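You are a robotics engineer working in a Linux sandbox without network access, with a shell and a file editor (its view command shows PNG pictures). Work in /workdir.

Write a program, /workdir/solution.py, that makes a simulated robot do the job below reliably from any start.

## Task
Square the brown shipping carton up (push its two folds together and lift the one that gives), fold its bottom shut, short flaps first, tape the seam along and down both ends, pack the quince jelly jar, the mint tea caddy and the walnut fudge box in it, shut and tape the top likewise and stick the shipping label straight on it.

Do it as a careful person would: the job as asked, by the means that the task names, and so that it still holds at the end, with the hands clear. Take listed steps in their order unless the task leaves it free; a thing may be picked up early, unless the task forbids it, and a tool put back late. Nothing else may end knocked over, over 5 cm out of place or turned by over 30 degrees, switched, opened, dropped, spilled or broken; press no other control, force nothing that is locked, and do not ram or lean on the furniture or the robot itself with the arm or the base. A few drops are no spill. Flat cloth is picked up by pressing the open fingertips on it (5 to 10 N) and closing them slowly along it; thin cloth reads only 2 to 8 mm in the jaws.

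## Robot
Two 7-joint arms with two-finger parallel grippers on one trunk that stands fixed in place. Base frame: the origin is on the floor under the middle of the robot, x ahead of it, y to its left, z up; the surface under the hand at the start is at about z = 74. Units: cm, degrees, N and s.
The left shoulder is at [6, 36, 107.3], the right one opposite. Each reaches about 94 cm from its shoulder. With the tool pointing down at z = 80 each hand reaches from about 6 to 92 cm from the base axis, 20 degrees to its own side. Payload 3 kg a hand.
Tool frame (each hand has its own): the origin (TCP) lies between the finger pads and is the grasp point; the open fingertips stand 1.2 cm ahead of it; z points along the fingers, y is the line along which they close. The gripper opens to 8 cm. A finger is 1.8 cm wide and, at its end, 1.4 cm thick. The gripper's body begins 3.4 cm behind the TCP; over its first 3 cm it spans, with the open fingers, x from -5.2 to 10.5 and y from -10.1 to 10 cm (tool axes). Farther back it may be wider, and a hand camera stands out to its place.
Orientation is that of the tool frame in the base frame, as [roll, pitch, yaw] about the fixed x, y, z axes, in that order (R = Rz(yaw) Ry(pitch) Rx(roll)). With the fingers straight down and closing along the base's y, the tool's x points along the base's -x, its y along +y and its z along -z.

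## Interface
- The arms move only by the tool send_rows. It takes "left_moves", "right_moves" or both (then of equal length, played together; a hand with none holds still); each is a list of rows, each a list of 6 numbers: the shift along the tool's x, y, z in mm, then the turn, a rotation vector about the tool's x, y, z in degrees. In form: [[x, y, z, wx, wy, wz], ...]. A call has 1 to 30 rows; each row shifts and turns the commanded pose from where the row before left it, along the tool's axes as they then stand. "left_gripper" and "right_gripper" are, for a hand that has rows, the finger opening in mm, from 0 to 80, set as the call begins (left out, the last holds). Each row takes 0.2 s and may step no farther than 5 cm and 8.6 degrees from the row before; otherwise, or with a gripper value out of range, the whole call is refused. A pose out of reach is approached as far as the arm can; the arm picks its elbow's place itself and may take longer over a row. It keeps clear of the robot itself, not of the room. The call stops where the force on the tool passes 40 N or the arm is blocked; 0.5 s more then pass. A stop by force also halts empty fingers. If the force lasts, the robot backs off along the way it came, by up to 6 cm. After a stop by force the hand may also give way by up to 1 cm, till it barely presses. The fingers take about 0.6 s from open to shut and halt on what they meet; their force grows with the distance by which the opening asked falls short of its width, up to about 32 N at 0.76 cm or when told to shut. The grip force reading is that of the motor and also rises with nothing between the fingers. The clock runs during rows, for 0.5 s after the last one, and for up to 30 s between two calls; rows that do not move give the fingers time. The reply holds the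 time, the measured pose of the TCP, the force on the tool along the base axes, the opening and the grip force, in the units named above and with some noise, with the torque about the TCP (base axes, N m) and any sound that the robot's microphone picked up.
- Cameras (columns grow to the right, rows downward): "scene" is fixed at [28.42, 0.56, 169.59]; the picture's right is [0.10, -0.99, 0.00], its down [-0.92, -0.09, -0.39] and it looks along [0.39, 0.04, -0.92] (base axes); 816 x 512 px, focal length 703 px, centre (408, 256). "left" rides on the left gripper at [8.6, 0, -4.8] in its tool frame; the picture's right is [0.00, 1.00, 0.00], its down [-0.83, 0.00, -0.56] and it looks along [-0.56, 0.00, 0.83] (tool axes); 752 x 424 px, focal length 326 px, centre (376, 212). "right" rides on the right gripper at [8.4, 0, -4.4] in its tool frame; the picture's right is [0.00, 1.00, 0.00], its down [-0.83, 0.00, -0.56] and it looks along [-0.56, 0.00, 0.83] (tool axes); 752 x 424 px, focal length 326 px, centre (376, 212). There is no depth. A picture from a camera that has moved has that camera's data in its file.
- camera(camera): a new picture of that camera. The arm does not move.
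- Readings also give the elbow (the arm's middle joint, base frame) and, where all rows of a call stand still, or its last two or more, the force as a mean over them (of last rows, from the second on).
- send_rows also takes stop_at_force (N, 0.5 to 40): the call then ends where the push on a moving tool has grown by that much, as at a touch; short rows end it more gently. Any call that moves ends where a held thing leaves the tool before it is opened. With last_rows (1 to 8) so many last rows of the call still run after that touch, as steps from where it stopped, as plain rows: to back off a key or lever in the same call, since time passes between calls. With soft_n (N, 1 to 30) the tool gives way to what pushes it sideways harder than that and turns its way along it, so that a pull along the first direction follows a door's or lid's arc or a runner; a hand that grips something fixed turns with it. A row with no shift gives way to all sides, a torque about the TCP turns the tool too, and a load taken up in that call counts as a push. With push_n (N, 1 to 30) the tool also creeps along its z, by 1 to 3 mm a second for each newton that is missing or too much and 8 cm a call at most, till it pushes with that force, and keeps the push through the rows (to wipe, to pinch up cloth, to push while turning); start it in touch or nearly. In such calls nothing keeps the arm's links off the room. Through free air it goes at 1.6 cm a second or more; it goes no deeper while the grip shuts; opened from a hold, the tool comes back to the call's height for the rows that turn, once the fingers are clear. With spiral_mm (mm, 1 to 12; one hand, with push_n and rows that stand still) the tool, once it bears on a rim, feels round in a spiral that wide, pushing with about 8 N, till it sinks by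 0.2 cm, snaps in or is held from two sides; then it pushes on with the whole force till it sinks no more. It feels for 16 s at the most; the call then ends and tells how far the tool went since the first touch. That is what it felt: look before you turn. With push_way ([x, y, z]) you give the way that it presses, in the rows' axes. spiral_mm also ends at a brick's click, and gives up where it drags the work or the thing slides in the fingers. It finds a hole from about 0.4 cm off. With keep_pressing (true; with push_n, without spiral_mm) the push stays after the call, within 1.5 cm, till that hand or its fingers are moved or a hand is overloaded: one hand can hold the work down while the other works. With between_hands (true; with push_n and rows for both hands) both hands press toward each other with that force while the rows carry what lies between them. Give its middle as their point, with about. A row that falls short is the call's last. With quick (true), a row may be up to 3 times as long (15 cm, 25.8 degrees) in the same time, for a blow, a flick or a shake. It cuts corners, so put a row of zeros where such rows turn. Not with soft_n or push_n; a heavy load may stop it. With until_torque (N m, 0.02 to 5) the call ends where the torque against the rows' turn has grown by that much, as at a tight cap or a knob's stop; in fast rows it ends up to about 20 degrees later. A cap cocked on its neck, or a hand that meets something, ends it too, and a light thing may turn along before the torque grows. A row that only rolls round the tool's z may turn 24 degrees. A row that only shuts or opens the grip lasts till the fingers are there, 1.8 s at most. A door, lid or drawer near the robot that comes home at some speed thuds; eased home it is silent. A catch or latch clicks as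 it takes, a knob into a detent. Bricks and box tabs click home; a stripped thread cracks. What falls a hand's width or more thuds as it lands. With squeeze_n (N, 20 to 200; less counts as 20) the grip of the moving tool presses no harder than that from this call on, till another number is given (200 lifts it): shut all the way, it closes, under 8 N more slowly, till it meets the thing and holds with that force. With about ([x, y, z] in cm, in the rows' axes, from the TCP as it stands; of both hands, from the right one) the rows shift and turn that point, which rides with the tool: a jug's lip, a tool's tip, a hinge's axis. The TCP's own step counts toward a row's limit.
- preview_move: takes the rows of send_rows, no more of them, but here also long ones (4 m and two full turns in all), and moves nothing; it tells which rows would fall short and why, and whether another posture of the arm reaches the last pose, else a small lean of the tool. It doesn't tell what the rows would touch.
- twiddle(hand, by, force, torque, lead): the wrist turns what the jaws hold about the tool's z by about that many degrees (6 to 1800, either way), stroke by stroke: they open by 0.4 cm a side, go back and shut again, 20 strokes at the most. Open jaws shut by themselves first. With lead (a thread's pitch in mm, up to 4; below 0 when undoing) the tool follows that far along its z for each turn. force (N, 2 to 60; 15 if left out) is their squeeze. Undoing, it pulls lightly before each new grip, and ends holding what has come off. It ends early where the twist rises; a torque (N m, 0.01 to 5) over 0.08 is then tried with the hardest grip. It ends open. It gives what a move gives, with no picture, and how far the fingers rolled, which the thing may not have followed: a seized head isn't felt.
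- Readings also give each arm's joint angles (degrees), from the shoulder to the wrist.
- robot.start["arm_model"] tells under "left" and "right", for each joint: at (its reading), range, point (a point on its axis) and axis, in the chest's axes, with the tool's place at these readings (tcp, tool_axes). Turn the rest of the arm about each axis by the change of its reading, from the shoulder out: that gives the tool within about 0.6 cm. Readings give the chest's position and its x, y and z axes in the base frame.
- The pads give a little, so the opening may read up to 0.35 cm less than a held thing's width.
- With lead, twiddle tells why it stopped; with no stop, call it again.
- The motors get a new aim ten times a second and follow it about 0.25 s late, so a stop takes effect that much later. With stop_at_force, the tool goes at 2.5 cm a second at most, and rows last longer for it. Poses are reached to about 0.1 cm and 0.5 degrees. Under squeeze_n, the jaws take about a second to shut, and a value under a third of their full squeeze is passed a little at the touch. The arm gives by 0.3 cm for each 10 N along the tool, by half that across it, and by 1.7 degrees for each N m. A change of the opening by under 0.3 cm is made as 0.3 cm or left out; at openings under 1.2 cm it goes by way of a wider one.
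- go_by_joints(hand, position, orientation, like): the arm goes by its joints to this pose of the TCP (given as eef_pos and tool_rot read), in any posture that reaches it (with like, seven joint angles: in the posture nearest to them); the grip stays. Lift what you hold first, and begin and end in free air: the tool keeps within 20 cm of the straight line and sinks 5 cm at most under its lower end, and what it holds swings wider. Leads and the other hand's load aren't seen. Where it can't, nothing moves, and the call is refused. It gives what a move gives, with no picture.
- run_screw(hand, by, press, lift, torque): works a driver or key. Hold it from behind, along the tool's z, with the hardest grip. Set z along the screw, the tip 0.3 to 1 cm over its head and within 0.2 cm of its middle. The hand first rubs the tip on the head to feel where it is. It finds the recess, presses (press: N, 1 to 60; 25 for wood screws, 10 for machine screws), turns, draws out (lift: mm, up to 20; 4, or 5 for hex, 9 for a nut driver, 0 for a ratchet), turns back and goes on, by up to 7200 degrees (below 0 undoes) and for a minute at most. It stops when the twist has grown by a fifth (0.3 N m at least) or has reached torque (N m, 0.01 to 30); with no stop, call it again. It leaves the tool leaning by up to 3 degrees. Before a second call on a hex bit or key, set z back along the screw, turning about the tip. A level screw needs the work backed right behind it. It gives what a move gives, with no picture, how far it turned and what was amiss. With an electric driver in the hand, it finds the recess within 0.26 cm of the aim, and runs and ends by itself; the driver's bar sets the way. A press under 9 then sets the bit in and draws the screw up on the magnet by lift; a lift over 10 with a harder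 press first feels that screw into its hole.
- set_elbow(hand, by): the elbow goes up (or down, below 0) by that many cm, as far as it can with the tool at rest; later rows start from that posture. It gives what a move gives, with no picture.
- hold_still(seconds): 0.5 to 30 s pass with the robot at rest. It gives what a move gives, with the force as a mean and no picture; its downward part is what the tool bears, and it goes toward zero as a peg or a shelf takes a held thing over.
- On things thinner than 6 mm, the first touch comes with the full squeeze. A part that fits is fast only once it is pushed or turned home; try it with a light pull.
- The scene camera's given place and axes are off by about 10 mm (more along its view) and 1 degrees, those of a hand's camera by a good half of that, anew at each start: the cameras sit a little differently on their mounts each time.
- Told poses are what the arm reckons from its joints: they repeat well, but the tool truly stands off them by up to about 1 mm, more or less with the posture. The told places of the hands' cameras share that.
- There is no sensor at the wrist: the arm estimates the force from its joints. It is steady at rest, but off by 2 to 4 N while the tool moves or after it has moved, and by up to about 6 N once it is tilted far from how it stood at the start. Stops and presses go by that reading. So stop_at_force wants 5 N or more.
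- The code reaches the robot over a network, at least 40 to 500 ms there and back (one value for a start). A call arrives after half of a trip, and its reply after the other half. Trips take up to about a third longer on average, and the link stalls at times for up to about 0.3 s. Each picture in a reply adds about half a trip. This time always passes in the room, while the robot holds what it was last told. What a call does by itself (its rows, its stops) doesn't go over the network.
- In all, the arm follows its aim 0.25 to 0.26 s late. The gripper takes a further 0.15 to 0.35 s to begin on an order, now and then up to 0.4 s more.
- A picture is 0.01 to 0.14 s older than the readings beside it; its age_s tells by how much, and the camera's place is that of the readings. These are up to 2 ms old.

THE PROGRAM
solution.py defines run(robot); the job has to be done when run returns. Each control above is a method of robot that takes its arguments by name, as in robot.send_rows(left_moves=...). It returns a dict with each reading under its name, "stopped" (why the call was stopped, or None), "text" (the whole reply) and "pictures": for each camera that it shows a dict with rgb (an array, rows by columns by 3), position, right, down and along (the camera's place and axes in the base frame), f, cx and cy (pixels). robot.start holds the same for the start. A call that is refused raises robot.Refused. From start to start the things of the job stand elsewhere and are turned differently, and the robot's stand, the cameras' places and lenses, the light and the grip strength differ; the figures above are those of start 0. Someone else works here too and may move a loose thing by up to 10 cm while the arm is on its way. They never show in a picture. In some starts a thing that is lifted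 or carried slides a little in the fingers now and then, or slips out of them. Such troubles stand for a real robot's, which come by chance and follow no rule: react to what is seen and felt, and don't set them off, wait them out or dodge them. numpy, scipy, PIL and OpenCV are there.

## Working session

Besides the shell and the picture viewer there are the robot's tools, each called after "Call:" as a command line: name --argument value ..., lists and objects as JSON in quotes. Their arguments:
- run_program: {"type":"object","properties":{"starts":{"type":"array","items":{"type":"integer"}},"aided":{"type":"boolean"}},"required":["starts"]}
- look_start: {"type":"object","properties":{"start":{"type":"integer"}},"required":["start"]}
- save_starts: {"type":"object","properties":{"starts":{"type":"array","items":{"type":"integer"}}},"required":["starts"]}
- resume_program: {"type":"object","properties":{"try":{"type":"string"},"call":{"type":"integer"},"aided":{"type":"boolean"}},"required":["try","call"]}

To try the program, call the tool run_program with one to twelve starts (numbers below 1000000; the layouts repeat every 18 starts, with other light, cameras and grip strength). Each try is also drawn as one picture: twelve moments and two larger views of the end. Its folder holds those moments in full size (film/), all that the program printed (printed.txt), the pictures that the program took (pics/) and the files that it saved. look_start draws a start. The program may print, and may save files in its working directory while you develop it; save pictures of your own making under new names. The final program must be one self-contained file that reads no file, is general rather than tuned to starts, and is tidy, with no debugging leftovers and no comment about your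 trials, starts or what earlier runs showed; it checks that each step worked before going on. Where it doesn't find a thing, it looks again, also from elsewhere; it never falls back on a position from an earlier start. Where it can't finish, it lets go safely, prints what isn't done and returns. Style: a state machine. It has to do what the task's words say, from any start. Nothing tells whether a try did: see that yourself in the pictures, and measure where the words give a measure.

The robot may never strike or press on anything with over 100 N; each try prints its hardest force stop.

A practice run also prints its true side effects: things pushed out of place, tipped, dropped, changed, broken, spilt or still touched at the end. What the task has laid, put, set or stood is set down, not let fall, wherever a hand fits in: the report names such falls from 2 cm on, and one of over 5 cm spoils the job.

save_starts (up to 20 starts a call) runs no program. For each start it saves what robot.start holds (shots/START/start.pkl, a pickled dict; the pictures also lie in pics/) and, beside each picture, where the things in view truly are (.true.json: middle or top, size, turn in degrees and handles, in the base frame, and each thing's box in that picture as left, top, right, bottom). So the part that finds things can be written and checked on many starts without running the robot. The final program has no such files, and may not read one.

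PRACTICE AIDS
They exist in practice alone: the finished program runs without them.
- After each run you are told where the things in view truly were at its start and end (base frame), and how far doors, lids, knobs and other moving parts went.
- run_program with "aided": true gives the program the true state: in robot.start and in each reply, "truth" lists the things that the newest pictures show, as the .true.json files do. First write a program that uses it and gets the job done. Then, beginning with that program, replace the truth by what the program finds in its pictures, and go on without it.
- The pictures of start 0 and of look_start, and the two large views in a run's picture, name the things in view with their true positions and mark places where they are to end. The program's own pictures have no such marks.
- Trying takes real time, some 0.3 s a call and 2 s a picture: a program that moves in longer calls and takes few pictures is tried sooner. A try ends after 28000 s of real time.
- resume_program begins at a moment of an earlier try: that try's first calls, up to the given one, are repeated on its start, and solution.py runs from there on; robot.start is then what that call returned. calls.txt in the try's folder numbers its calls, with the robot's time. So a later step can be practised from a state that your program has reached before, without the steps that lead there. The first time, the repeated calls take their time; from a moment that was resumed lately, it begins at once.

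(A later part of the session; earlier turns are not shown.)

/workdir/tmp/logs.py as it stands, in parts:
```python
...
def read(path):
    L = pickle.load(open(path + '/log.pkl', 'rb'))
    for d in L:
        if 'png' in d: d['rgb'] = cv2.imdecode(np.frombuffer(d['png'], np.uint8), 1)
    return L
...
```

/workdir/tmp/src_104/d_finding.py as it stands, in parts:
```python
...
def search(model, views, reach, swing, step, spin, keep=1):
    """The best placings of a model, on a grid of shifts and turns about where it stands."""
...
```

View /workdir/runs/117_start99/film.png

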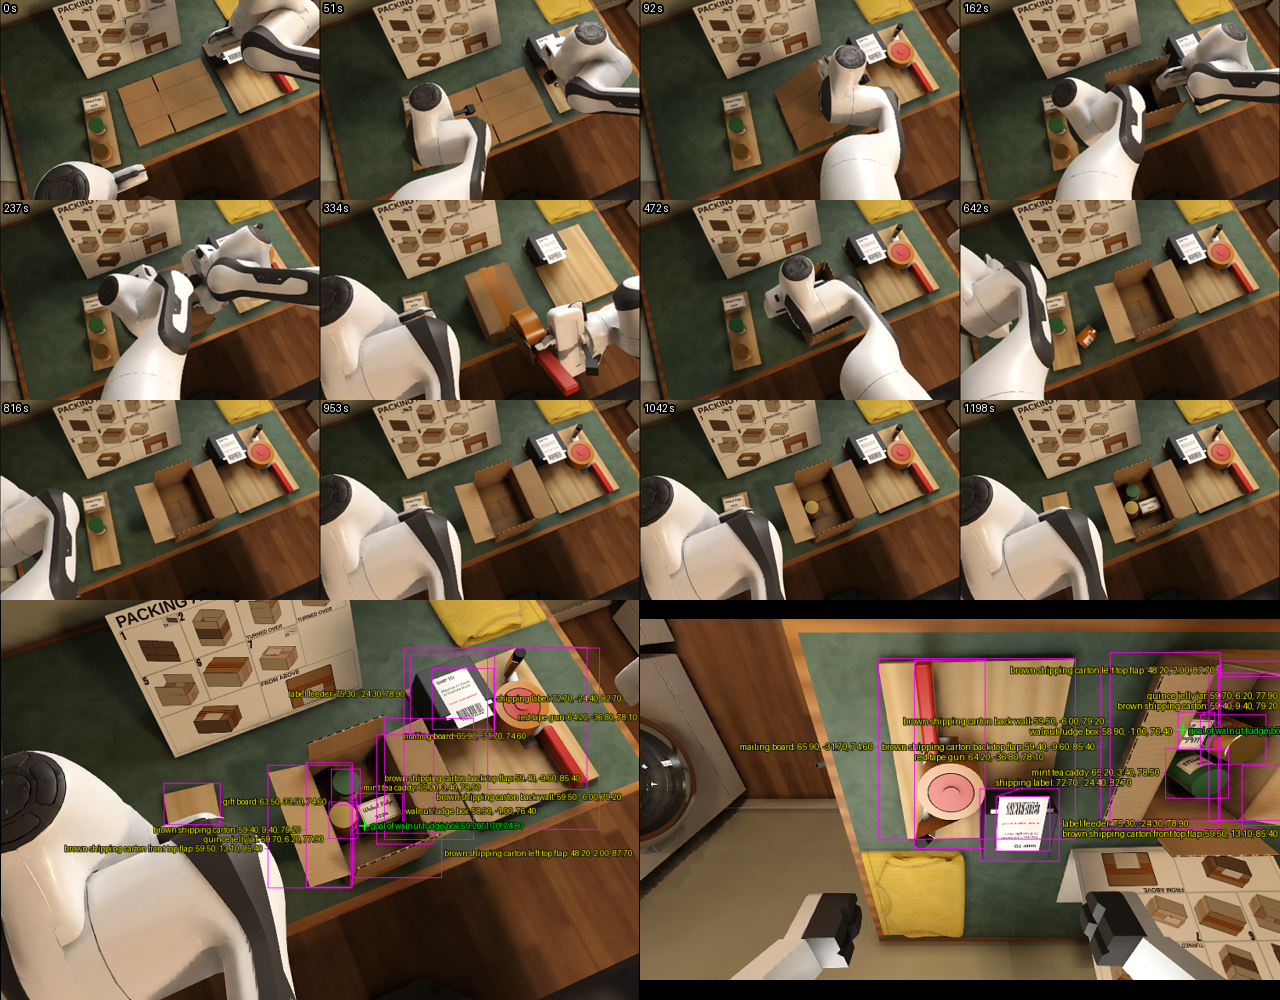

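```bash
cd /workdir; export OMP_NUM_THREADS=1; python3 build.py final; cp -r src tmp/src_118; python3 -m pyflakes solution.py 2>&1 | head; python3 - <<'E'
import ast, re, collections
s = open('/workdir/solution.py').read(); t = ast.parse(s)
defs = set()
for n in ast.walk(t):
    if isinstance(n, (ast.FunctionDef, ast.ClassDef)): defs.add(n.name)
for n in t.body:
    if isinstance(n, ast.Assign):
        for x in ast.walk(n.targets[0]):
            if isinstance(x, ast.Name): defs.add(x.id)
    if isinstance(n, (ast.Import, ast.ImportFrom)): defs |= {a.asname or a.name for a in n.names}
words = collections.Counter(re.findall(r'\w+', s))
print('used once:', [d for d in defs if words[d] < 2])
print('longest line', max(map(len, s.split('\n'))))
print([l.strip() for l in s.split('\n') if re.search(r'\bopen\(|print\(|pickle|truth|trial|\bstart \d|\brun \d|TODO|debug', l)])
E
md5sum solution.py; cat src/b_views.py src/d_finding.py
```

```text
final 1755 lines
python3.13: No module named pyflakes
used once: ['run']
longest line 143
['print(f\'Not done: {", ".join(undone)}. Last trouble: {trouble}.\' if undone else \'The carton is packed, taped and labelled.\')']
787627da2a5a2cfd74f8a9df7236a71a  solution.py


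# ---------------------------------------------------------------- pictures

DIRECTIONS = 12
STILL = np.zeros((1, 3))

# Colours, as the logarithms of red over green, blue over green and green, each with its spread.
COLOURS = {
    'mat': ((-.1, -.25, 4.4), (.17, .17, 1.5)), 'card': ((.33, -.46, 4.3), (.2, .25, 2)),
    'gift board': ((.28, -.5, 4.6), (.2, .22, 1.1)), 'mailing board': ((.24, -.38, 4.8), (.22, .25, 1.2)),
    'jar': ((.3, -.78, 4.6), (.25, .3, 1.3)), 'caddy': ((-.45, -.58, 4.4), (.33, .35, 1.3)),
    'fudge': ((.12, -.19, 5.1), (.23, .23, 1.1)), 'label': ((.04, -.05, 5.35), (.23, .23, 1)),
    'gun': ((1, -.1, 4.2), (.6, .45, 1.6)),
}


class View:
    """A hand camera's picture with the camera's pose."""

    def __init__(self, hand, picture, mount=np.eye(4)):
        self.hand, self.rgb = hand, np.ascontiguousarray(picture['rgb'])
        self.f, self.centre = picture['f'], np.array([picture['cx'], picture['cy']], float) - .5
        self.told = pose(picture['position'], axes(picture['along'], picture['right']))
        self.T = self.told @ mount
        self.size = np.array(self.rgb.shape[1::-1])
        self.maps = {}

    def project(self, points):
        p = local(self.T, points)
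        return self.centre + self.f * p[..., :2] / np.maximum(p[..., 2:], 1e-3)

    def rays(self, pixels):
        p = (np.asarray(pixels, float) - self.centre) / self.f
        return np.concatenate([p, np.ones_like(p[..., :1])], -1)

    def free(self, pixels, margin=3):
        """Which pixels lie inside the picture and clear of the camera's own open fingers."""
        u, v = np.moveaxis(self.rays(pixels)[..., :2], -1, 0)
        inside = ((pixels >= margin) & (pixels <= self.size - 1 - margin)).all(-1)
        return inside & ~((v > .2) & (abs(u) > .3) & (abs(u) < .62 + 1.3 * (v - .2)))

    def usable(self):
        return np.array([self.free(np.column_stack(np.broadcast_arrays(np.arange(self.size[0]), row))) for row in range(self.size[1])])

    def tones(self):
        return cv2.GaussianBlur(np.log(self.rgb + np.float32(10)), (0, 0), .9)

    def gaps(self):
        """For each direction, the distance in tenths of a pixel from each pixel to the nearest edge that runs that way."""
        dx, dy = (cv2.Sobel(self.tones, -1, *order, scale=125) for order in ((1, 0), (0, 1)))
        edges = (cv2.Canny(np.int16(dx), np.int16(dy), 35, 80, L2gradient=True) > 0) & self.usable
        a, b = (cv2.GaussianBlur(term.sum(2), (0, 0), 1.5) for term in (-2 * dx * dy, dy * dy - dx * dx))
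        direction = np.arctan2(a, b) * DIRECTIONS / (2 * np.pi)
        clear = (np.uint8(~edges | (abs(wrap(direction - k, DIRECTIONS)) > 1)) for k in range(DIRECTIONS))
        return np.array([cv2.convertScaleAbs(cv2.distanceTransform(mask, cv2.DIST_L2, 3).clip(0, 25), alpha=10) for mask in clear])

    def support(self, tolerance, direction, row, column):
        """Near 1 on an edge that runs in this direction, and near 0 on average, however busy the picture is."""
        near = np.exp(-.5 * (np.arange(256, dtype=np.float32) / (10 * tolerance)) ** 2)
        if tolerance not in self.maps:
            self.maps[tolerance] = np.array([cv2.blur(near[gaps], (61, 61))[::8, ::8].copy() for gaps in self.gaps])
        return (near[self.gaps[direction, row, column]] - self.maps[tolerance][direction, row >> 3, column >> 3]) * self.usable[row, column]

    def likeness(self, colour, points, shifts=STILL):
        """For each shift of the points: 1 where they have this colour, -1 where they have another, 0 where they are not seen."""
        if colour not in self.maps:
            middle, spread = np.float32(COLOURS[colour])
            off = (self.tones @ np.float32([[1, 0, 0], [-1, -1, 1], [0, 1, 0]]) - middle) / spread
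            self.maps[colour] = np.int8((200 * np.exp(-.5 * (off ** 2).sum(2) ** 2) - 100) * self.usable)
        return self.maps[colour][self.trace(points, Z, shifts)[1:]] / 100

    def trace(self, points, tangents=Z, shifts=STILL):
        """For each shift of the points: the direction of their tangents in the picture, their row and their column."""
        R = self.T[:3, :3]
        x, y, z = np.float32(local(self.T, points).T)[:, None] + np.float32(shifts @ R).T[..., None]
        u, v = x / np.maximum(z, 1e-3), y / np.maximum(z, 1e-3)
        dx, dy, dz = np.float32(tangents @ R).T
        direction = np.int32(np.arctan2(dy - v * dz, dx - u * dz) * (DIRECTIONS / np.pi) + (DIRECTIONS + .5)) % DIRECTIONS
        column, row = (np.int32(np.clip(self.f * w + float(c + .5), 0, n - 1)) for w, c, n in zip((u, v), self.centre, self.size))
        return direction, row, column

    def edge_near(self, pixels, normals, reach):
        """How far along each normal the clearest edge within reach lies, and whether there is one."""
        steps = np.arange(-reach - 1, reach + 1.1, .5)
        slope = 0
        for aside in (-1.5, 0, 1.5):
            line = (pixels + aside * normals[:, ::-1] * [1, -1])[:, None] + steps[:, None] * normals[:, None]
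            tones = cv2.remap(self.tones, np.float32(line), None, cv2.INTER_LINEAR)
            slope = slope + (tones[:, 2:] - tones[:, :-2]) / 3
        slope = np.linalg.norm(slope, axis=2)
        before, at, after = slope[:, :-2], slope[:, 1:-1], slope[:, 2:]
        merit = np.sqrt(at) * ((at >= before) & (at > after) & (at > .03)) * np.exp(-(steps[2:-2] / reach) ** 2)
        best = np.arange(len(pixels)), merit.argmax(1)
        between = (after - before)[best] / np.maximum((2 * at - before - after)[best], 1e-6) / 4
        return steps[2:-2][best[1]] + between, merit[best] > 0


def calibrate(views):
    """Corrections to the told mounts of the hand cameras, from features matched between overlapping views."""
    sift, matcher, found = cv2.SIFT_create(2500, contrastThreshold=.012), cv2.BFMatcher(), []
    for view in views:
        grey = cv2.cvtColor(view.rgb, cv2.COLOR_RGB2GRAY)
        keys, marks = sift.detectAndCompute(np.uint8(255 * np.sqrt(grey / 255)), None)
        pixels = np.array([k.pt for k in keys]) - .25
        keep = view.free(pixels) & (np.array([k.size for k in keys]) < 12)
        found.append((view.rays(pixels[keep]), np.sqrt(marks[keep] / marks[keep].sum(1, keepdims=True))))
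    pairs = []
    for i, j in itertools.combinations(range(len(views)), 2):
        good = [a for a, b in matcher.knnMatch(found[i][1], found[j][1], k=2) if a.distance < .8 * b.distance]
        pairs.append((views[i], views[j], found[i][0][[m.queryIdx for m in good]], found[j][0][[m.trainIdx for m in good]]))

    def mounts(p):
        return {hand: pose(q[:3], Rotation.from_rotvec(q[3:], degrees=True).as_matrix()) for hand, q in zip(HANDS, p.reshape(2, 6))}

    def misses(p):
        M, out = mounts(p), []
        for a, b, ra, rb in pairs:
            T = np.linalg.inv(a.told @ M[a.hand]) @ b.told @ M[b.hand]
            E = np.cross(T[:3, 3], T[:3, :3].T).T
            la, lb = rb @ E.T, ra @ E
            out.append(a.f * (ra * la).sum(1) / np.sqrt((la[:, :2] ** 2 + lb[:, :2] ** 2).sum(1) + 1e-12))
        return np.concatenate(out)

    p = np.zeros(12)
    for scale, gate in ((3, 14), (1, 6), (.4, 2)):
        use = abs(misses(p)) < gate
        p = least_squares(lambda q: np.r_[misses(q)[use], q * .6], p, loss='cauchy', f_scale=scale).x
    return mounts(p), int((abs(misses(p)) < .8).sum())


# ---------------------------------------------------------------- finding things

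def merit(model, views, tolerance, shifts=STILL):
    """For each shift of the model: how well the pictures bear out its edges, and how well its colour."""
    frames, edges, colour, count = model.frames(), 0, 0, 0
    for view in views:
        parts, points, tangents = model.edges(frames, view.T[:3, 3])
        spots = view.trace(in_base(frames, parts, points), in_base(frames, parts, tangents, False), shifts)
        edges, count = edges + view.support(tolerance, *spots).sum(1), count + len(parts)
        colour = colour + view.likeness(model.name, model.faces(frames), shifts).mean(1)
    return edges / count, colour / len(views), count


def search(model, views, reach, swing, step, spin, keep=1):
    """The best placings of a model, on a grid of shifts and turns about where it stands."""
    xs, ys, yaws = (np.arange(-(most // by), most // by + 1) * by for most, by in zip((*np.broadcast_to(reach, 2), swing), (step, step, spin)))
    shifts = np.array(list(itertools.product(xs, ys, [0])))
    scale = np.mean([view.f / np.linalg.norm(view.T[:3, 3] - model.T[:3, 3]) for view in views])
    tolerance = min((2, 3.5, 6), key=lambda pixels: abs(pixels - .6 * step * scale))
    scores = []
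    for yaw in yaws:
        turned = model.changed(yaw=model.yaw + yaw)
        merits = (merit(turned, views, tolerance, some) for some in np.array_split(shifts, 1 + len(shifts) // 1000))
        scores.append(np.concatenate([edges + model.colour_weight * colour for edges, colour, _ in merits]))
    scores, found = np.array(scores), []
    for _ in range(keep):
        i, j = np.unravel_index(scores.argmax(), scores.shape)
        found.append(model.changed(place=model.place + shifts[j, :2], yaw=wrap(model.yaw + yaws[i])))
        scores[np.ix_(abs(yaws - yaws[i]) <= 3 * spin, abs(shifts - shifts[j]).max(1) <= 2 * step)] = -9
    return found


def sightings(model, view, reach, depth=1):
    """The model's edge points that are in view, the normals there, and where the picture has an edge near them, if it has."""
    frames = model.frames()
    parts, points, tangents = model.edges(frames, view.T[:3, 3], depth)
    pixels, further = (view.project(in_base(frames, parts, points + k * tangents)) for k in (0, .1))
    normals = (further - pixels)[:, ::-1] * [1, -1]
    normals /= np.linalg.norm(normals, axis=1, keepdims=True) + 1e-9
    offsets, met = view.edge_near(pixels, normals, reach)
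    return [column[view.free(pixels)] for column in (met, parts, points, normals, pixels + offsets[:, None] * normals)]


def fit(model, views, reaches=(5, 3, 2)):
    """Draws a model onto the edges in the pictures."""
    for reach in reaches:
        marks = [[column[met] for column in columns] for met, *columns in (sightings(model, view, reach) for view in views)]

        def misses(by):
            frames = model.nudged(by * model.slack).frames()
            return np.concatenate([((view.project(in_base(frames, parts, points)) - goals) * normals).sum(1)
                                   for view, (parts, points, normals, goals) in zip(views, marks)] + [by])

        model = model.nudged(least_squares(misses, 0. * model.slack, loss='cauchy', f_scale=reach / 3, ftol=1e-3).x * model.slack)
    return model


def borne_out(model, views):
    """The share of the model's outline that lies on edges in the pictures."""
    frames, gaps = model.frames(), []
    for view in views:
        parts, points, tangents = model.edges(frames, view.T[:3, 3], depth=9)
        spots = view.trace(in_base(frames, parts, points), in_base(frames, parts, tangents, False))
        gaps += list(view.gaps[spots][view.usable[spots[1:]]])
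    return np.less(gaps, 22).sum() / max(len(gaps), 25)


def settle_flaps(carton, views):
    """Tries each upper flap at all angles and leaves it at the one that the pictures bear out best."""
    for flap in (1, 3, 0, 2):
        options = []
        for change in np.arange(-168, 169, 6):
            other = carton.changed()
            other.flaps[0, flap] += change
            if -125 < other.flaps[0, flap] < (100 if flap % 2 else 150):
                options.append((worth(other, views) - 3 * min(abs(change) / 30, 1), other))
        carton = max(options, key=lambda option: option[0])[1]
    return carton


def worth(model, views):
    edges, colour, count = merit(model, views, 2)
    return (edges[0] - .25 + model.colour_weight * colour[0]) * count


def best(options, views, count=1):
    return sorted(options, key=lambda option: -worth(option, views))[:count]


def find_carton(views, guess, reach=12, swing=24):
    """The carton near where and as it is guessed to be, or None if the pictures do not bear that out."""
    flat, loose = guess.skew < 10, guess.flaps[:, ::2].max() < 30
    skews = [guess.skew] if flat else (78, 90, 102) if loose else [90]
    rough = [found for skew in skews for found in search(guess.changed(skew=skew), views, reach, swing, 1.2, 6, keep=3)]
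    finer = [search(option.changed(skew=option.skew + change), views, 1.5, 6, .5, 2)[0]
             for option in rough for change in ([0] if flat else (-4, 0, 4))]
    carton, = best([fit(option, views, (5, 3)) for option in best(finer, views, 4)], views)
    for _ in range(2):
        if len(views) > 1 and carton.slack.all():
            carton = settle_flaps(carton, views)
        carton = fit(carton, views)
    return carton if borne_out(carton, views) > .58 else None


def find_lost_carton(views, carton):
    found = [find_carton(views, posture, 18, 90) for posture in carton.postures()]
    return max(filter(None, found), key=lambda option: worth(option, views), default=None)


def find_thing(name, views, guess, reach=13, swing=45, shaded=False, kind=Thing):
    """The pose of a thing near the guessed one and at its height, or None if the pictures show none."""
    thing, radius = kind(name, guess), np.linalg.norm(TOPS[name][0][:, :2], axis=1).max()
    spin, turns = min(15, 75 / radius), thing.slack[2] > 0
    rough = search(thing, views, reach, swing * turns, min(1.3, radius / 3), spin, keep=5)
    finer = [search(option, views, 1.3, spin * turns, .3, spin / 3)[0] for option in rough]
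    thing, = best([fit(option, views) for option in best(finer, views, 4)], views)
    if borne_out(thing, views) > .6 and (shaded or merit(thing, views, 2)[1][0] > -.15):
        return thing.T


def find_lost_gift(name, views, around, reach):
    """The ways in which a gift may stand or lie near a place and at its height, each with the share of it that is borne out."""
    kinds = (Thing, Toppled) if name in ROUND else (Thing,)
    found = {kind: find_thing(name, views, around, reach, 180, kind=kind) for kind in kinds}
    gifts = [kind(name, T) for kind, T in found.items() if T is not None]
    return {gift: borne_out(gift, views) for gift in gifts if merit(gift, views, 2)[1][0] > 0}


def find_edge(views, outside, inward):
    """Where the mat begins on the way inward from a place outside it, or None."""
    line = outside + np.arange(0, 45, .25)[:, None] * inward
    rows = line[:, None] + np.arange(-20, 21, 2)[:, None] * np.cross(inward, Z)
    mat = sum(view.likeness('mat', rows.reshape(-1, 3)) for view in views).reshape(len(line), -1).mean(1)
    rise = np.convolve(mat, np.repeat([1, -1], 10), 'valid')
    return pose(line[rise.argmax() + 10]) if rise.max() > 10 else None


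def find_all(views):
    """The mat's near edge, the flat carton and the other things by name, each None if it is not seen."""
    middle, table = level([72, 0, TABLE], 0), (26, 56)
    things = {name: find_thing(name, views, middle, table, 90) for names in BOARDS.values() for name in names}
    for board, names in BOARDS.items():
        places = [things[name][:3, 3] for name in names if things[name] is not None]
        things[board] = find_thing(board, views, pose(np.mean(places, 0)), 5.5, 90, shaded=True) if places else None
    things['wall'] = find_edge(views, [78, 85, TABLE], -Y)
    return find_edge(views, [30, 0, TABLE], X), find_carton(views, Carton(middle[:3, 3], 0, True, FLAT), (20, 30), 30), things


def find_stuck_label(views, carton):
    """The pose of the label's middle on the carton's top, or None."""
    T = find_thing('label', views, shifted(carton.T, (LID - LABEL[2]) * Z), 10)
    return None if T is None else shifted(T, LABEL[2] * Z)


def is_taped(views, carton):
    """Whether there is tape on both sides of the seam all along it. Next to bare card it is more orange, or it shines."""
    spots = np.array([[(x, y, LID) for x in np.arange(-10, 10.1)] for y in (-.7, .7, -5, 5)])
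    taped = False
    for view in views:
        spot = view.trace(apply(carton.T, spots.reshape(-1, 3)))[1:]
        _, green, blue = view.tones[spot].reshape(4, -1, 3).T.swapaxes(1, 2)
        bluer, brighter = (tone[:2] - np.median(tone[2:]) for tone in (blue - green, green))
        taped = taped | view.usable[spot].reshape(4, -1)[:2] & ((bluer < -.15) | (bluer > .1) & (brighter > .1))
    return taped.mean(1).min() > .85


def find_sag(view, tool):
    """By how many degrees the nose of the held gun has turned away from the hand, or None if its handle is not made out.

    The handle runs close by the hand's camera, and its two edges meet in the direction in which it points.
    """
    rows, middle = np.arange(10, int(.7 * view.size[1]), 6), int(view.centre[0])
    rise, shares, planes = np.gradient(view.tones[rows], axis=1), np.linspace(0, 1, len(rows)), []
    for side in (1, -1):
        edges = np.clip(np.minimum(np.linalg.norm(rise, axis=2), 4 * side * (rise[..., 0] - rise[..., 1])), 0, .15)
        tops, bottoms = np.meshgrid(middle - side * np.arange(-80, middle), middle - side * np.arange(-50, 200))
        score = sum(line[np.int32(tops + share * (bottoms - tops) + .5)] for line, share in zip(edges, shares)) / len(rows)
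        top, bottom = tops.flat[score.argmax()], bottoms.flat[score.argmax()]
        pixels = np.column_stack([top + shares * (bottom - top), rows])
        offsets, met = view.edge_near(pixels, np.tile([1., 0], (len(rows), 1)), 2)
        if score.max() < .06 or met.mean() < .7:
            return None
        slope, start = np.polyfit(rows[met], (pixels[:, 0] + offsets)[met], 1)
        planes.append(np.cross(*view.rays([(start, 0), (start + slope, 1)])))
    x, _, z = np.cross(*planes) @ view.T[:3, :3].T @ tool[:3, :3]
    sag = math.degrees(math.atan(-z / x))
    return sag if abs(sag) < 15 else None
```

Call:
run_program --starts '[101,102,103,104,105,106,107,108,109,110,111,112]' --aided false

```text
start 101: the program ran to its end; ended at 1669 s after 607 calls; force stops 0; side effects: none; picture: runs/118_start101/film.png
truly, at the start (base frame, cm): brown shipping carton middle [69.2, 1.5, 74.2], turned -90.0 degrees; quince jelly jar middle [59.3, 26.9, 78.7], turned -101.0 degrees; brown shipping carton inside top [64.7, 1.5, 81.8], turned -90.0 degrees; mint tea caddy middle [68.6, 25.1, 78.9], turned -101.0 degrees; walnut fudge box middle [77.9, 23.3, 77.2], turned -101.0 degrees; shipping label middle [77.7, -32.0, 82.7], turned -84.0 degrees; brown shipping carton back bottom flap middle [60.3, -13.5, 75.1], turned to 0.0 degrees (shut 90.0, open 0.0); brown shipping carton back wall middle [69.2, -13.5, 75.1], turned to 178.0 degrees (shut 90.0, open 0.0); brown shipping carton back top flap middle [78.1, -13.5, 75.1], turned to 0.0 degrees (shut 90.0, open 0.0); label feeder middle [80.2, -31.7, 78.9], turned -84.0 degrees; gift board middle [68.6, 25.1, 74.6], turned -101.0 degrees; brown shipping carton front bottom flap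 middle [60.3, 1.5, 74.2], turned to 0.0 degrees (shut 90.0, open 0.0); brown shipping carton left bottom flap middle [60.7, 5.0, 74.8], turned to 0.0 degrees (shut 90.0, open 0.0); brown shipping carton left wall middle [69.2, 5.0, 74.8], turned to 2.0 degrees (shut 90.0, open 0.0); mailing board middle [71.4, -39.8, 74.6], turned -84.0 degrees; red tape gun middle [70.4, -45.1, 78.1], turned 6.0 degrees
truly, at the end (base frame, cm): brown shipping carton middle [63.2, -13.1, 79.2], turned 174.0 degrees; quince jelly jar middle [63.4, -9.5, 77.9], turned 84.0 degrees; brown shipping carton inside top [64.0, -5.5, 74.8], turned 174.0 degrees; walnut fudge box middle [64.8, -2.4, 76.3], turned 84.0 degrees; shipping label middle [77.7, -32.0, 82.7], turned -84.0 degrees; brown shipping carton front top flap middle [63.5, -10.6, 87.2], turned to 41.6 degrees (shut 90.0, open 0.0); red tape gun middle [62.4, -45.0, 78.1], turned 8.0 degrees; brown shipping carton right top flap middle [56.5, -4.6, 84.1], turned to 87.1 degrees (shut 90.0, open 0.0); gift board middle [68.6, 25.1, 74.6], turned -101.0 degrees; mailing board middle [71.4, -39.8, 74.6], turned -84.0 degrees; brown shipping carton back top flap middle [64.2, -0.2, 87.2], turned to 39.8 degrees (shut 90.0, open 0.0); label feeder middle [80.2, -31.7, 78.9], turned -84.0 degrees; brown shipping carton left top flap middle [71.2, -6.2, 83.9], turned to 90.1 degrees (shut 90.0, open 0.0); brown shipping carton right wall middle [52.7, -4.3, 79.2], turned to 88.9 degrees (shut 90.0, open 0.0)
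truly, parts that move: brown shipping carton back bottom flap turns from 90 (shut) to 0 (open) degrees: 0 at the start, -1.5 to 90.3 on the way, 90 at the end; brown shipping carton back wall turns from 90 (shut) to 0 (open) degrees: 178 at the start, 45 to 178 on the way, 91.1 at the end; brown shipping carton back top flap turns from 90 (shut) to 0 (open) degrees: 0 at the start, -120.4 to 90 on the way, 39.8 at the end; brown shipping carton front bottom flap turns from 90 (shut) to 0 (open) degrees: 0 at the start, -2 to 90.3 on the way, 90 at the end; brown shipping carton left bottom flap turns from 90 (shut) to 0 (open) degrees: 0 at the start, -0.8 to 144.3 on the way, 89.7 at the end; brown shipping carton left wall turns from 90 (shut) to 0 (open) degrees: 2 at the start, 2 to 135 on the way, 88.9 at the end; brown shipping carton right bottom flap turns from 90 (shut) to 0 (open) degrees: -0 at the start, -0 to 154.1 on the way, 89.7 at the end; brown shipping carton right wall turns from 90 (shut) to 0 (open) degrees: 2 at the start, 2 to 135 on the way, 88.9 at the end
Not done: taping the top, sticking the label on. Last trouble: the gun does not sit straight in the fingers.

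start 102: the program ran to its end; ended at 1090 s after 411 calls; force stops 0; side effects: none; picture: runs/118_start102/film.png
truly, at the start (base frame, cm): brown shipping carton middle [64.2, 1.5, 74.2], turned -90.0 degrees; quince jelly jar middle [54.6, 23.6, 78.7], turned -88.0 degrees; brown shipping carton inside top [59.7, 1.5, 81.8], turned -90.0 degrees; mint tea caddy middle [64.1, 23.9, 78.9], turned -88.0 degrees; walnut fudge box middle [73.6, 24.3, 77.2], turned -88.0 degrees; shipping label middle [72.0, -34.3, 82.7], turned -94.0 degrees; brown shipping carton back wall middle [64.2, -13.5, 75.1], turned to 178.0 degrees (shut 90.0, open 0.0); brown shipping carton back top flap middle [73.1, -13.5, 75.1], turned to 0.0 degrees (shut 90.0, open 0.0); brown shipping carton back bottom flap middle [55.3, -13.5, 75.1], turned to 0.0 degrees (shut 90.0, open 0.0); label feeder middle [74.6, -34.5, 78.9], turned -94.0 degrees; gift board middle [64.1, 24.0, 74.6], turned -88.0 degrees; brown shipping carton front top flap middle [73.1, 1.5, 74.2], turned to 0.0 degrees (shut 90.0, open 0.0); carton leaflet middle [96.0, -7.7, 87.3], turned -93.0 degrees; brown shipping carton left wall middle [64.2, 5.0, 74.8], turned to 2.0 degrees (shut 90.0, open 0.0); brown shipping carton left top flap middle [72.7, 5.0, 74.8], turned to 0.0 degrees (shut 90.0, open 0.0); brown shipping carton front bottom flap middle [55.3, 1.5, 74.2], turned to 0.0 degrees (shut 90.0, open 0.0)
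truly, at the end (base frame, cm): brown shipping carton middle [60.1, -13.2, 79.2], turned 180.0 degrees; shipping label middle [59.7, -9.3, 84.5], turned -90.0 degrees; brown shipping carton front top flap middle [60.1, -9.4, 84.3], turned to 90.3 degrees (shut 90.0, open 0.0); red tape gun middle [61.8, -46.0, 78.1], turned -4.0 degrees; brown shipping carton right top flap middle [52.5, -5.4, 83.9], turned to 90.0 degrees (shut 90.0, open 0.0); mailing board middle [64.5, -40.9, 74.6], turned -94.0 degrees; label feeder middle [74.6, -34.5, 78.9], turned -94.0 degrees; gift board middle [64.1, 24.0, 74.6], turned -88.0 degrees; brown shipping carton left top flap middle [67.3, -5.6, 83.9], turned to 90.9 degrees (shut 90.0, open 0.0); brown shipping carton back top flap middle [59.7, -1.7, 84.3], turned to 90.3 degrees (shut 90.0, open 0.0); brown shipping carton right wall middle [48.7, -5.5, 79.2], turned to 88.5 degrees (shut 90.0, open 0.0)
truly, parts that move: brown shipping carton back wall turns from 90 (shut) to 0 (open) degrees: 178 at the start, 45 to 178 on the way, 91.5 at the end; brown shipping carton back top flap turns from 90 (shut) to 0 (open) degrees: 0 at the start, -119.5 to 90.3 on the way, 90.3 at the end; brown shipping carton back bottom flap turns from 90 (shut) to 0 (open) degrees: 0 at the start, -1 to 90.3 on the way, 90 at the end; brown shipping carton front top flap turns from 90 (shut) to 0 (open) degrees: 0 at the start, -122.4 to 90.3 on the way, 90.3 at the end; brown shipping carton left wall turns from 90 (shut) to 0 (open) degrees: 2 at the start, 2 to 135 on the way, 88.5 at the end; brown shipping carton left top flap turns from 90 (shut) to 0 (open) degrees: 0 at the start, -1.2 to 150.4 on the way, 90.9 at the end; brown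 shipping carton front bottom flap turns from 90 (shut) to 0 (open) degrees: 0 at the start, -2.1 to 90.3 on the way, 90 at the end; brown shipping carton right wall turns from 90 (shut) to 0 (open) degrees: 2 at the start, 2 to 135 on the way, 88.5 at the end
The carton is packed, taped and labelled.

start 103: the program ran to its end; ended at 1095 s after 392 calls; force stops 0; side effects: none; picture: runs/118_start103/film.png
truly, at the start (base frame, cm): brown shipping carton middle [69.2, 1.5, 74.2], turned -90.0 degrees; quince jelly jar middle [77.0, 20.5, 78.7], turned 76.0 degrees; brown shipping carton inside top [64.7, 1.5, 81.8], turned -90.0 degrees; mint tea caddy middle [67.8, 22.7, 78.9], turned 77.0 degrees; walnut fudge box middle [58.6, 24.9, 77.2], turned 76.0 degrees; shipping label middle [78.7, -33.5, 82.7], turned -87.0 degrees; brown shipping carton back bottom flap middle [60.3, -13.5, 75.1], turned to 0.0 degrees (shut 90.0, open 0.0); brown shipping carton back wall middle [69.2, -13.5, 75.1], turned to 178.0 degrees (shut 90.0, open 0.0); laundry lamp switch middle [69.0, 56.6, 110.1], turned to 12.0 degrees (shut -12.0, open 12.0); brown shipping carton back top flap middle [78.1, -13.5, 75.1], turned to 0.0 degrees (shut 90.0, open 0.0); label feeder middle [81.3, -33.4, 78.9], turned -87.0 degrees; brown shipping carton front bottom flap middle [60.3, 1.5, 74.2], turned to 0.0 degrees (shut 90.0, open 0.0); gift board middle [67.8, 22.7, 74.6], turned 76.0 degrees; mailing board middle [72.0, -41.1, 74.6], turned -87.0 degrees; red tape gun middle [70.8, -46.3, 78.1], turned 3.0 degrees; brown shipping carton left bottom flap middle [60.7, 5.0, 74.8], turned to 0.0 degrees (shut 90.0, open 0.0)
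truly, at the end (base frame, cm): brown shipping carton middle [63.6, -13.2, 79.2], turned 173.0 degrees; shipping label middle [63.7, -9.7, 84.5], turned -97.0 degrees; laundry lamp switch middle [69.0, 56.6, 110.1], turned to 12.0 degrees (shut -12.0, open 12.0); brown shipping carton front top flap middle [64.1, -9.4, 84.3], turned to 90.2 degrees (shut 90.0, open 0.0); brown shipping carton right top flap middle [57.1, -4.6, 83.9], turned to 89.9 degrees (shut 90.0, open 0.0); red tape gun middle [69.8, -46.5, 78.1], turned 2.0 degrees; gift board middle [67.8, 22.7, 74.6], turned 76.0 degrees; mailing board middle [72.0, -41.1, 74.6], turned -87.0 degrees; brown shipping carton left top flap middle [71.7, -6.6, 83.9], turned to 90.5 degrees (shut 90.0, open 0.0)
truly, parts that move: brown shipping carton back bottom flap turns from 90 (shut) to 0 (open) degrees: 0 at the start, -1.4 to 90.5 on the way, 90 at the end; brown shipping carton back wall turns from 90 (shut) to 0 (open) degrees: 178 at the start, 45 to 178 on the way, 91.5 at the end; laundry lamp switch turns from -12 (shut) to 12 (open) degrees: 12 at the start, 12 to 12 on the way, 12 at the end; brown shipping carton back top flap turns from 90 (shut) to 0 (open) degrees: 0 at the start, -120.4 to 90.3 on the way, 90.3 at the end; brown shipping carton front bottom flap turns from 90 (shut) to 0 (open) degrees: 0 at the start, -2 to 90.4 on the way, 90 at the end; brown shipping carton left bottom flap turns from 90 (shut) to 0 (open) degrees: 0 at the start, -1.5 to 151.1 on the way, 89.7 at the end; breaker panel door turns from 0 (shut) to 100 (open) degrees: 0 at the start, 0 to 0 on the way, 0 at the end; brown shipping carton right bottom flap turns from 90 (shut) to 0 (open) degrees: -0 at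 the start, -0 to 157.4 on the way, 89.8 at the end
The carton is packed, taped and labelled.

start 104: the program ran to its end; ended at 1186 s after 417 calls; force stops 0; side effects: none; picture: runs/118_start104/film.png
truly, at the start (base frame, cm): brown shipping carton middle [69.2, -3.5, 74.2], turned -90.0 degrees; quince jelly jar middle [59.7, 19.7, 78.7], turned -90.0 degrees; brown shipping carton inside top [64.7, -3.5, 81.8], turned -90.0 degrees; mint tea caddy middle [69.2, 19.7, 78.9], turned -90.0 degrees; walnut fudge box middle [78.7, 19.8, 77.2], turned -90.0 degrees; shipping label middle [77.9, -37.9, 82.7], turned -94.0 degrees; brown shipping carton back bottom flap middle [60.3, -18.5, 75.1], turned to 0.0 degrees (shut 90.0, open 0.0); brown shipping carton back wall middle [69.2, -18.5, 75.1], turned to 178.0 degrees (shut 90.0, open 0.0); brown shipping carton back top flap middle [78.1, -18.5, 75.1], turned to 0.0 degrees (shut 90.0, open 0.0); gift board middle [69.2, 19.7, 74.6], turned -90.0 degrees; brown shipping carton front bottom flap middle [60.3, -3.5, 74.2], turned to 0.0 degrees (shut 90.0, open 0.0); label feeder middle [80.5, -38.1, 78.9], turned -94.0 degrees; brown shipping carton left bottom flap middle [60.7, 0.0, 74.8], turned to 0.0 degrees (shut 90.0, open 0.0); brown shipping carton left wall middle [69.2, 0.0, 74.8], turned to 2.0 degrees (shut 90.0, open 0.0); brown shipping carton front top flap middle [78.1, -3.5, 74.2], turned to 0.0 degrees (shut 90.0, open 0.0); brown shipping carton left top flap middle [77.7, 0.0, 74.8], turned to 0.0 degrees (shut 90.0, open 0.0)
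truly, at the end (base frame, cm): brown shipping carton middle [63.3, -18.3, 79.2], turned 174.0 degrees; shipping label middle [63.5, -14.4, 84.5], turned -96.0 degrees; brown shipping carton front top flap middle [63.7, -14.5, 84.3], turned to 90.3 degrees (shut 90.0, open 0.0); brown shipping carton right top flap middle [56.6, -9.7, 83.9], turned to 90.0 degrees (shut 90.0, open 0.0); brown shipping carton back top flap middle [64.2, -6.8, 84.3], turned to 90.3 degrees (shut 90.0, open 0.0); brown shipping carton left top flap middle [71.3, -11.5, 83.8], turned to 91.6 degrees (shut 90.0, open 0.0); brown shipping carton right wall middle [52.8, -9.4, 79.2], turned to 88.6 degrees (shut 90.0, open 0.0); red tape gun middle [67.7, -50.3, 78.1], turned -4.0 degrees; mailing board middle [70.6, -44.6, 74.6], turned -94.0 degrees; gift board middle [69.2, 19.7, 74.6], turned -90.0 degrees; label feeder middle [80.7, -38.1, 78.9], turned -94.0 degrees
truly, parts that move: brown shipping carton back bottom flap turns from 90 (shut) to 0 (open) degrees: 0 at the start, -1.4 to 90.3 on the way, 90 at the end; brown shipping carton back wall turns from 90 (shut) to 0 (open) degrees: 178 at the start, 45 to 178 on the way, 91.4 at the end; brown shipping carton back top flap turns from 90 (shut) to 0 (open) degrees: 0 at the start, -120.1 to 90.3 on the way, 90.3 at the end; brown shipping carton front bottom flap turns from 90 (shut) to 0 (open) degrees: 0 at the start, -2 to 90.3 on the way, 90 at the end; brown shipping carton left bottom flap turns from 90 (shut) to 0 (open) degrees: 0 at the start, -1.4 to 148.1 on the way, 89.7 at the end; brown shipping carton left wall turns from 90 (shut) to 0 (open) degrees: 2 at the start, 2 to 135 on the way, 88.6 at the end;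 brown shipping carton front top flap turns from 90 (shut) to 0 (open) degrees: 0 at the start, -120.5 to 90.3 on the way, 90.3 at the end; brown shipping carton left top flap turns from 90 (shut) to 0 (open) degrees: 0 at the start, 0 to 151.4 on the way, 91.6 at the end
The carton is packed, taped and labelled.

start 105: the program ran to its end; ended at 1096 s after 390 calls; force stops 0; side effects: none; picture: runs/118_start105/film.png
truly, at the start (base frame, cm): brown shipping carton middle [74.2, 1.5, 74.2], turned -90.0 degrees; quince jelly jar middle [61.5, 26.1, 78.7], turned -104.0 degrees; brown shipping carton inside top [69.7, 1.5, 81.8], turned -90.0 degrees; mint tea caddy middle [70.7, 23.8, 78.9], turned -104.0 degrees; walnut fudge box middle [79.9, 21.5, 77.2], turned -104.0 degrees; shipping label middle [83.8, -33.9, 82.7], turned -95.0 degrees; gift board middle [70.7, 23.8, 74.6], turned -104.0 degrees; brown shipping carton left bottom flap middle [65.7, 5.0, 74.8], turned to 0.0 degrees (shut 90.0, open 0.0); brown shipping carton left wall middle [74.2, 5.0, 74.8], turned to 2.0 degrees (shut 90.0, open 0.0); brown shipping carton front bottom flap middle [65.3, 1.5, 74.2], turned to 0.0 degrees (shut 90.0, open 0.0); brown shipping carton back bottom flap middle [65.3, -13.5, 75.1], turned to 0.0 degrees (shut 90.0, open 0.0); brown shipping carton left top flap middle [82.7, 5.0, 74.8], turned to 0.0 degrees (shut 90.0, open 0.0); brown shipping carton back wall middle [74.2, -13.5, 75.1], turned to 178.0 degrees (shut 90.0, open 0.0); brown shipping carton front top flap middle [83.1, 1.5, 74.2], turned to 0.0 degrees (shut 90.0, open 0.0)
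truly, at the end (base frame, cm): brown shipping carton middle [67.1, -13.0, 79.2], turned 160.0 degrees; shipping label middle [68.1, -9.2, 84.5], turned -110.0 degrees; brown shipping carton front top flap middle [68.4, -9.4, 84.3], turned to 90.3 degrees (shut 90.0, open 0.0); red tape gun middle [72.6, -46.1, 78.1], turned -6.0 degrees; brown shipping carton right top flap middle [62.7, -3.1, 83.9], turned to 90.0 degrees (shut 90.0, open 0.0); gift board middle [70.7, 23.8, 74.6], turned -104.0 degrees
truly, parts that move: brown shipping carton left bottom flap turns from 90 (shut) to 0 (open) degrees: 0 at the start, -1.5 to 148 on the way, 89.7 at the end; brown shipping carton left wall turns from 90 (shut) to 0 (open) degrees: 2 at the start, 2 to 135 on the way, 88.6 at the end; brown shipping carton front bottom flap turns from 90 (shut) to 0 (open) degrees: 0 at the start, -1.9 to 90.3 on the way, 90 at the end; brown shipping carton back bottom flap turns from 90 (shut) to 0 (open) degrees: 0 at the start, -1.5 to 90.3 on the way, 90 at the end; brown shipping carton left top flap turns from 90 (shut) to 0 (open) degrees: 0 at the start, -1 to 149.8 on the way, 90.6 at the end; brown shipping carton back wall turns from 90 (shut) to 0 (open) degrees: 178 at the start, 45 to 178 on the way, 91.4 at the end; brown shipping carton front top flap turns from 90 (shut) to 0 (open) degrees: 0 at the start, -116.9 to 90.3 on the way, 90.3 at the end; brown shipping carton right bottom flap turns from 90 (shut) to 0 (open) degrees: -0 at the start, -0 to 153.5 on the way, 89.7 at the end
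The carton is packed, taped and labelled.

start 106: the program ran to its end; ended at 1063 s after 379 calls; force stops 0; side effects: none; picture: runs/118_start106/film.png
truly, at the start (base frame, cm): brown shipping carton middle [74.2, 6.5, 74.2], turned -90.0 degrees; quince jelly jar middle [64.3, 33.1, 78.7], turned -107.0 degrees; brown shipping carton inside top [69.7, 6.5, 81.8], turned -90.0 degrees; mint tea caddy middle [73.4, 30.2, 78.9], turned -107.0 degrees; walnut fudge box middle [82.4, 27.3, 77.2], turned -107.0 degrees; shipping label middle [84.0, -28.6, 82.7], turned -91.0 degrees; brown shipping carton back bottom flap middle [65.3, -8.5, 75.1], turned to 0.0 degrees (shut 90.0, open 0.0); brown shipping carton back wall middle [74.2, -8.5, 75.1], turned to 178.0 degrees (shut 90.0, open 0.0); brown shipping carton back top flap middle [83.1, -8.5, 75.1], turned to 0.0 degrees (shut 90.0, open 0.0); label feeder middle [86.6, -28.7, 78.9], turned -91.0 degrees; brown shipping carton front bottom flap middle [65.3, 6.5, 74.2], turned to 0.0 degrees (shut 90.0, open 0.0); gift board middle [73.4, 30.2, 74.6], turned -107.0 degrees; mailing board middle [76.9, -35.7, 74.6], turned -91.0 degrees; red tape gun middle [75.3, -40.9, 78.1], turned -1.0 degrees; brown shipping carton left bottom flap middle [65.7, 10.0, 74.8], turned to 0.0 degrees (shut 90.0, open 0.0); brown shipping carton left wall middle [74.2, 10.0, 74.8], turned to 2.0 degrees (shut 90.0, open 0.0)
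truly, at the end (base frame, cm): brown shipping carton middle [66.6, -7.8, 79.2], turned 160.0 degrees; shipping label middle [67.8, -4.1, 84.5], turned -111.0 degrees; red tape gun middle [74.1, -41.5, 78.1], turned -3.0 degrees; gift board middle [73.4, 30.2, 74.6], turned -107.0 degrees; brown shipping carton front top flap middle [67.9, -4.2, 84.3], turned to 90.3 degrees (shut 90.0, open 0.0); brown shipping carton right top flap middle [62.2, 2.1, 83.9], turned to 90.0 degrees (shut 90.0, open 0.0)
truly, parts that move: brown shipping carton back bottom flap turns from 90 (shut) to 0 (open) degrees: 0 at the start, -1.5 to 90.3 on the way, 90 at the end; brown shipping carton back wall turns from 90 (shut) to 0 (open) degrees: 178 at the start, 45 to 178 on the way, 91.4 at the end; brown shipping carton back top flap turns from 90 (shut) to 0 (open) degrees: 0 at the start, -121.1 to 90.3 on the way, 90.3 at the end; brown shipping carton front bottom flap turns from 90 (shut) to 0 (open) degrees: 0 at the start, -2.2 to 90.3 on the way, 90 at the end; brown shipping carton left bottom flap turns from 90 (shut) to 0 (open) degrees: 0 at the start, -1 to 149.3 on the way, 89.7 at the end; brown shipping carton left wall turns from 90 (shut) to 0 (open) degrees: 2 at the start, 2 to 135 on the way, 88.6 at the end; brown shipping carton right bottom flap turns from 90 (shut) to 0 (open) degrees: -0 at the start, -0 to 152.5 on the way, 89.7 at the end; brown shipping carton right wall turns from 90 (shut) to 0 (open) degrees: 2 at the start, 2 to 135 on the way, 88.6 at the end
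The carton is packed, taped and labelled.

start 107: the program ran to its end; ended at 1049 s after 380 calls; force stops 0; side effects: none; picture: runs/118_start107/film.png
truly, at the start (base frame, cm): brown shipping carton middle [74.2, 16.5, 74.2], turned -90.0 degrees; quince jelly jar middle [80.4, 35.1, 78.7], turned 79.0 degrees; brown shipping carton inside top [69.7, 16.5, 81.8], turned -90.0 degrees; mint tea caddy middle [71.1, 37.0, 78.9], turned 79.0 degrees; walnut fudge box middle [61.8, 38.8, 77.2], turned 79.0 degrees; shipping label middle [81.3, -18.5, 82.7], turned -92.0 degrees; brown shipping carton right bottom flap middle [65.7, -2.0, 74.4], turned to -0.0 degrees (shut 90.0, open 0.0); brown shipping carton back bottom flap middle [65.3, 1.5, 75.1], turned to 0.0 degrees (shut 90.0, open 0.0); gift board middle [71.1, 37.0, 74.6], turned 79.0 degrees; brown shipping carton back wall middle [74.2, 1.5, 75.1], turned to 178.0 degrees (shut 90.0, open 0.0); mailing board middle [74.0, -25.4, 74.6], turned -92.0 degrees; red tape gun middle [72.3, -30.5, 78.1], turned -2.0 degrees; brown shipping carton left bottom flap middle [65.7, 20.0, 74.8], turned to 0.0 degrees (shut 90.0, open 0.0); label feeder middle [83.9, -18.6, 78.9], turned -92.0 degrees; brown shipping carton front bottom flap middle [65.3, 16.5, 74.2], turned to 0.0 degrees (shut 90.0, open 0.0)
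truly, at the end (base frame, cm): brown shipping carton middle [66.4, 2.0, 79.2], turned 159.0 degrees; shipping label middle [67.0, 5.7, 84.5], turned -111.0 degrees; brown shipping carton right top flap middle [62.1, 11.9, 83.9], turned to 90.0 degrees (shut 90.0, open 0.0); brown shipping carton back top flap middle [70.2, 12.9, 84.3], turned to 90.3 degrees (shut 90.0, open 0.0); brown shipping carton right wall middle [58.5, 13.2, 79.2], turned to 88.5 degrees (shut 90.0, open 0.0); red tape gun middle [71.4, -31.1, 78.1], turned -2.0 degrees; brown shipping carton back wall middle [71.6, 16.4, 79.2], turned to 91.5 degrees (shut 90.0, open 0.0); gift board middle [71.1, 37.0, 74.6], turned 79.0 degrees; brown shipping carton front top flap middle [67.8, 5.5, 84.3], turned to 90.3 degrees (shut 90.0, open 0.0)
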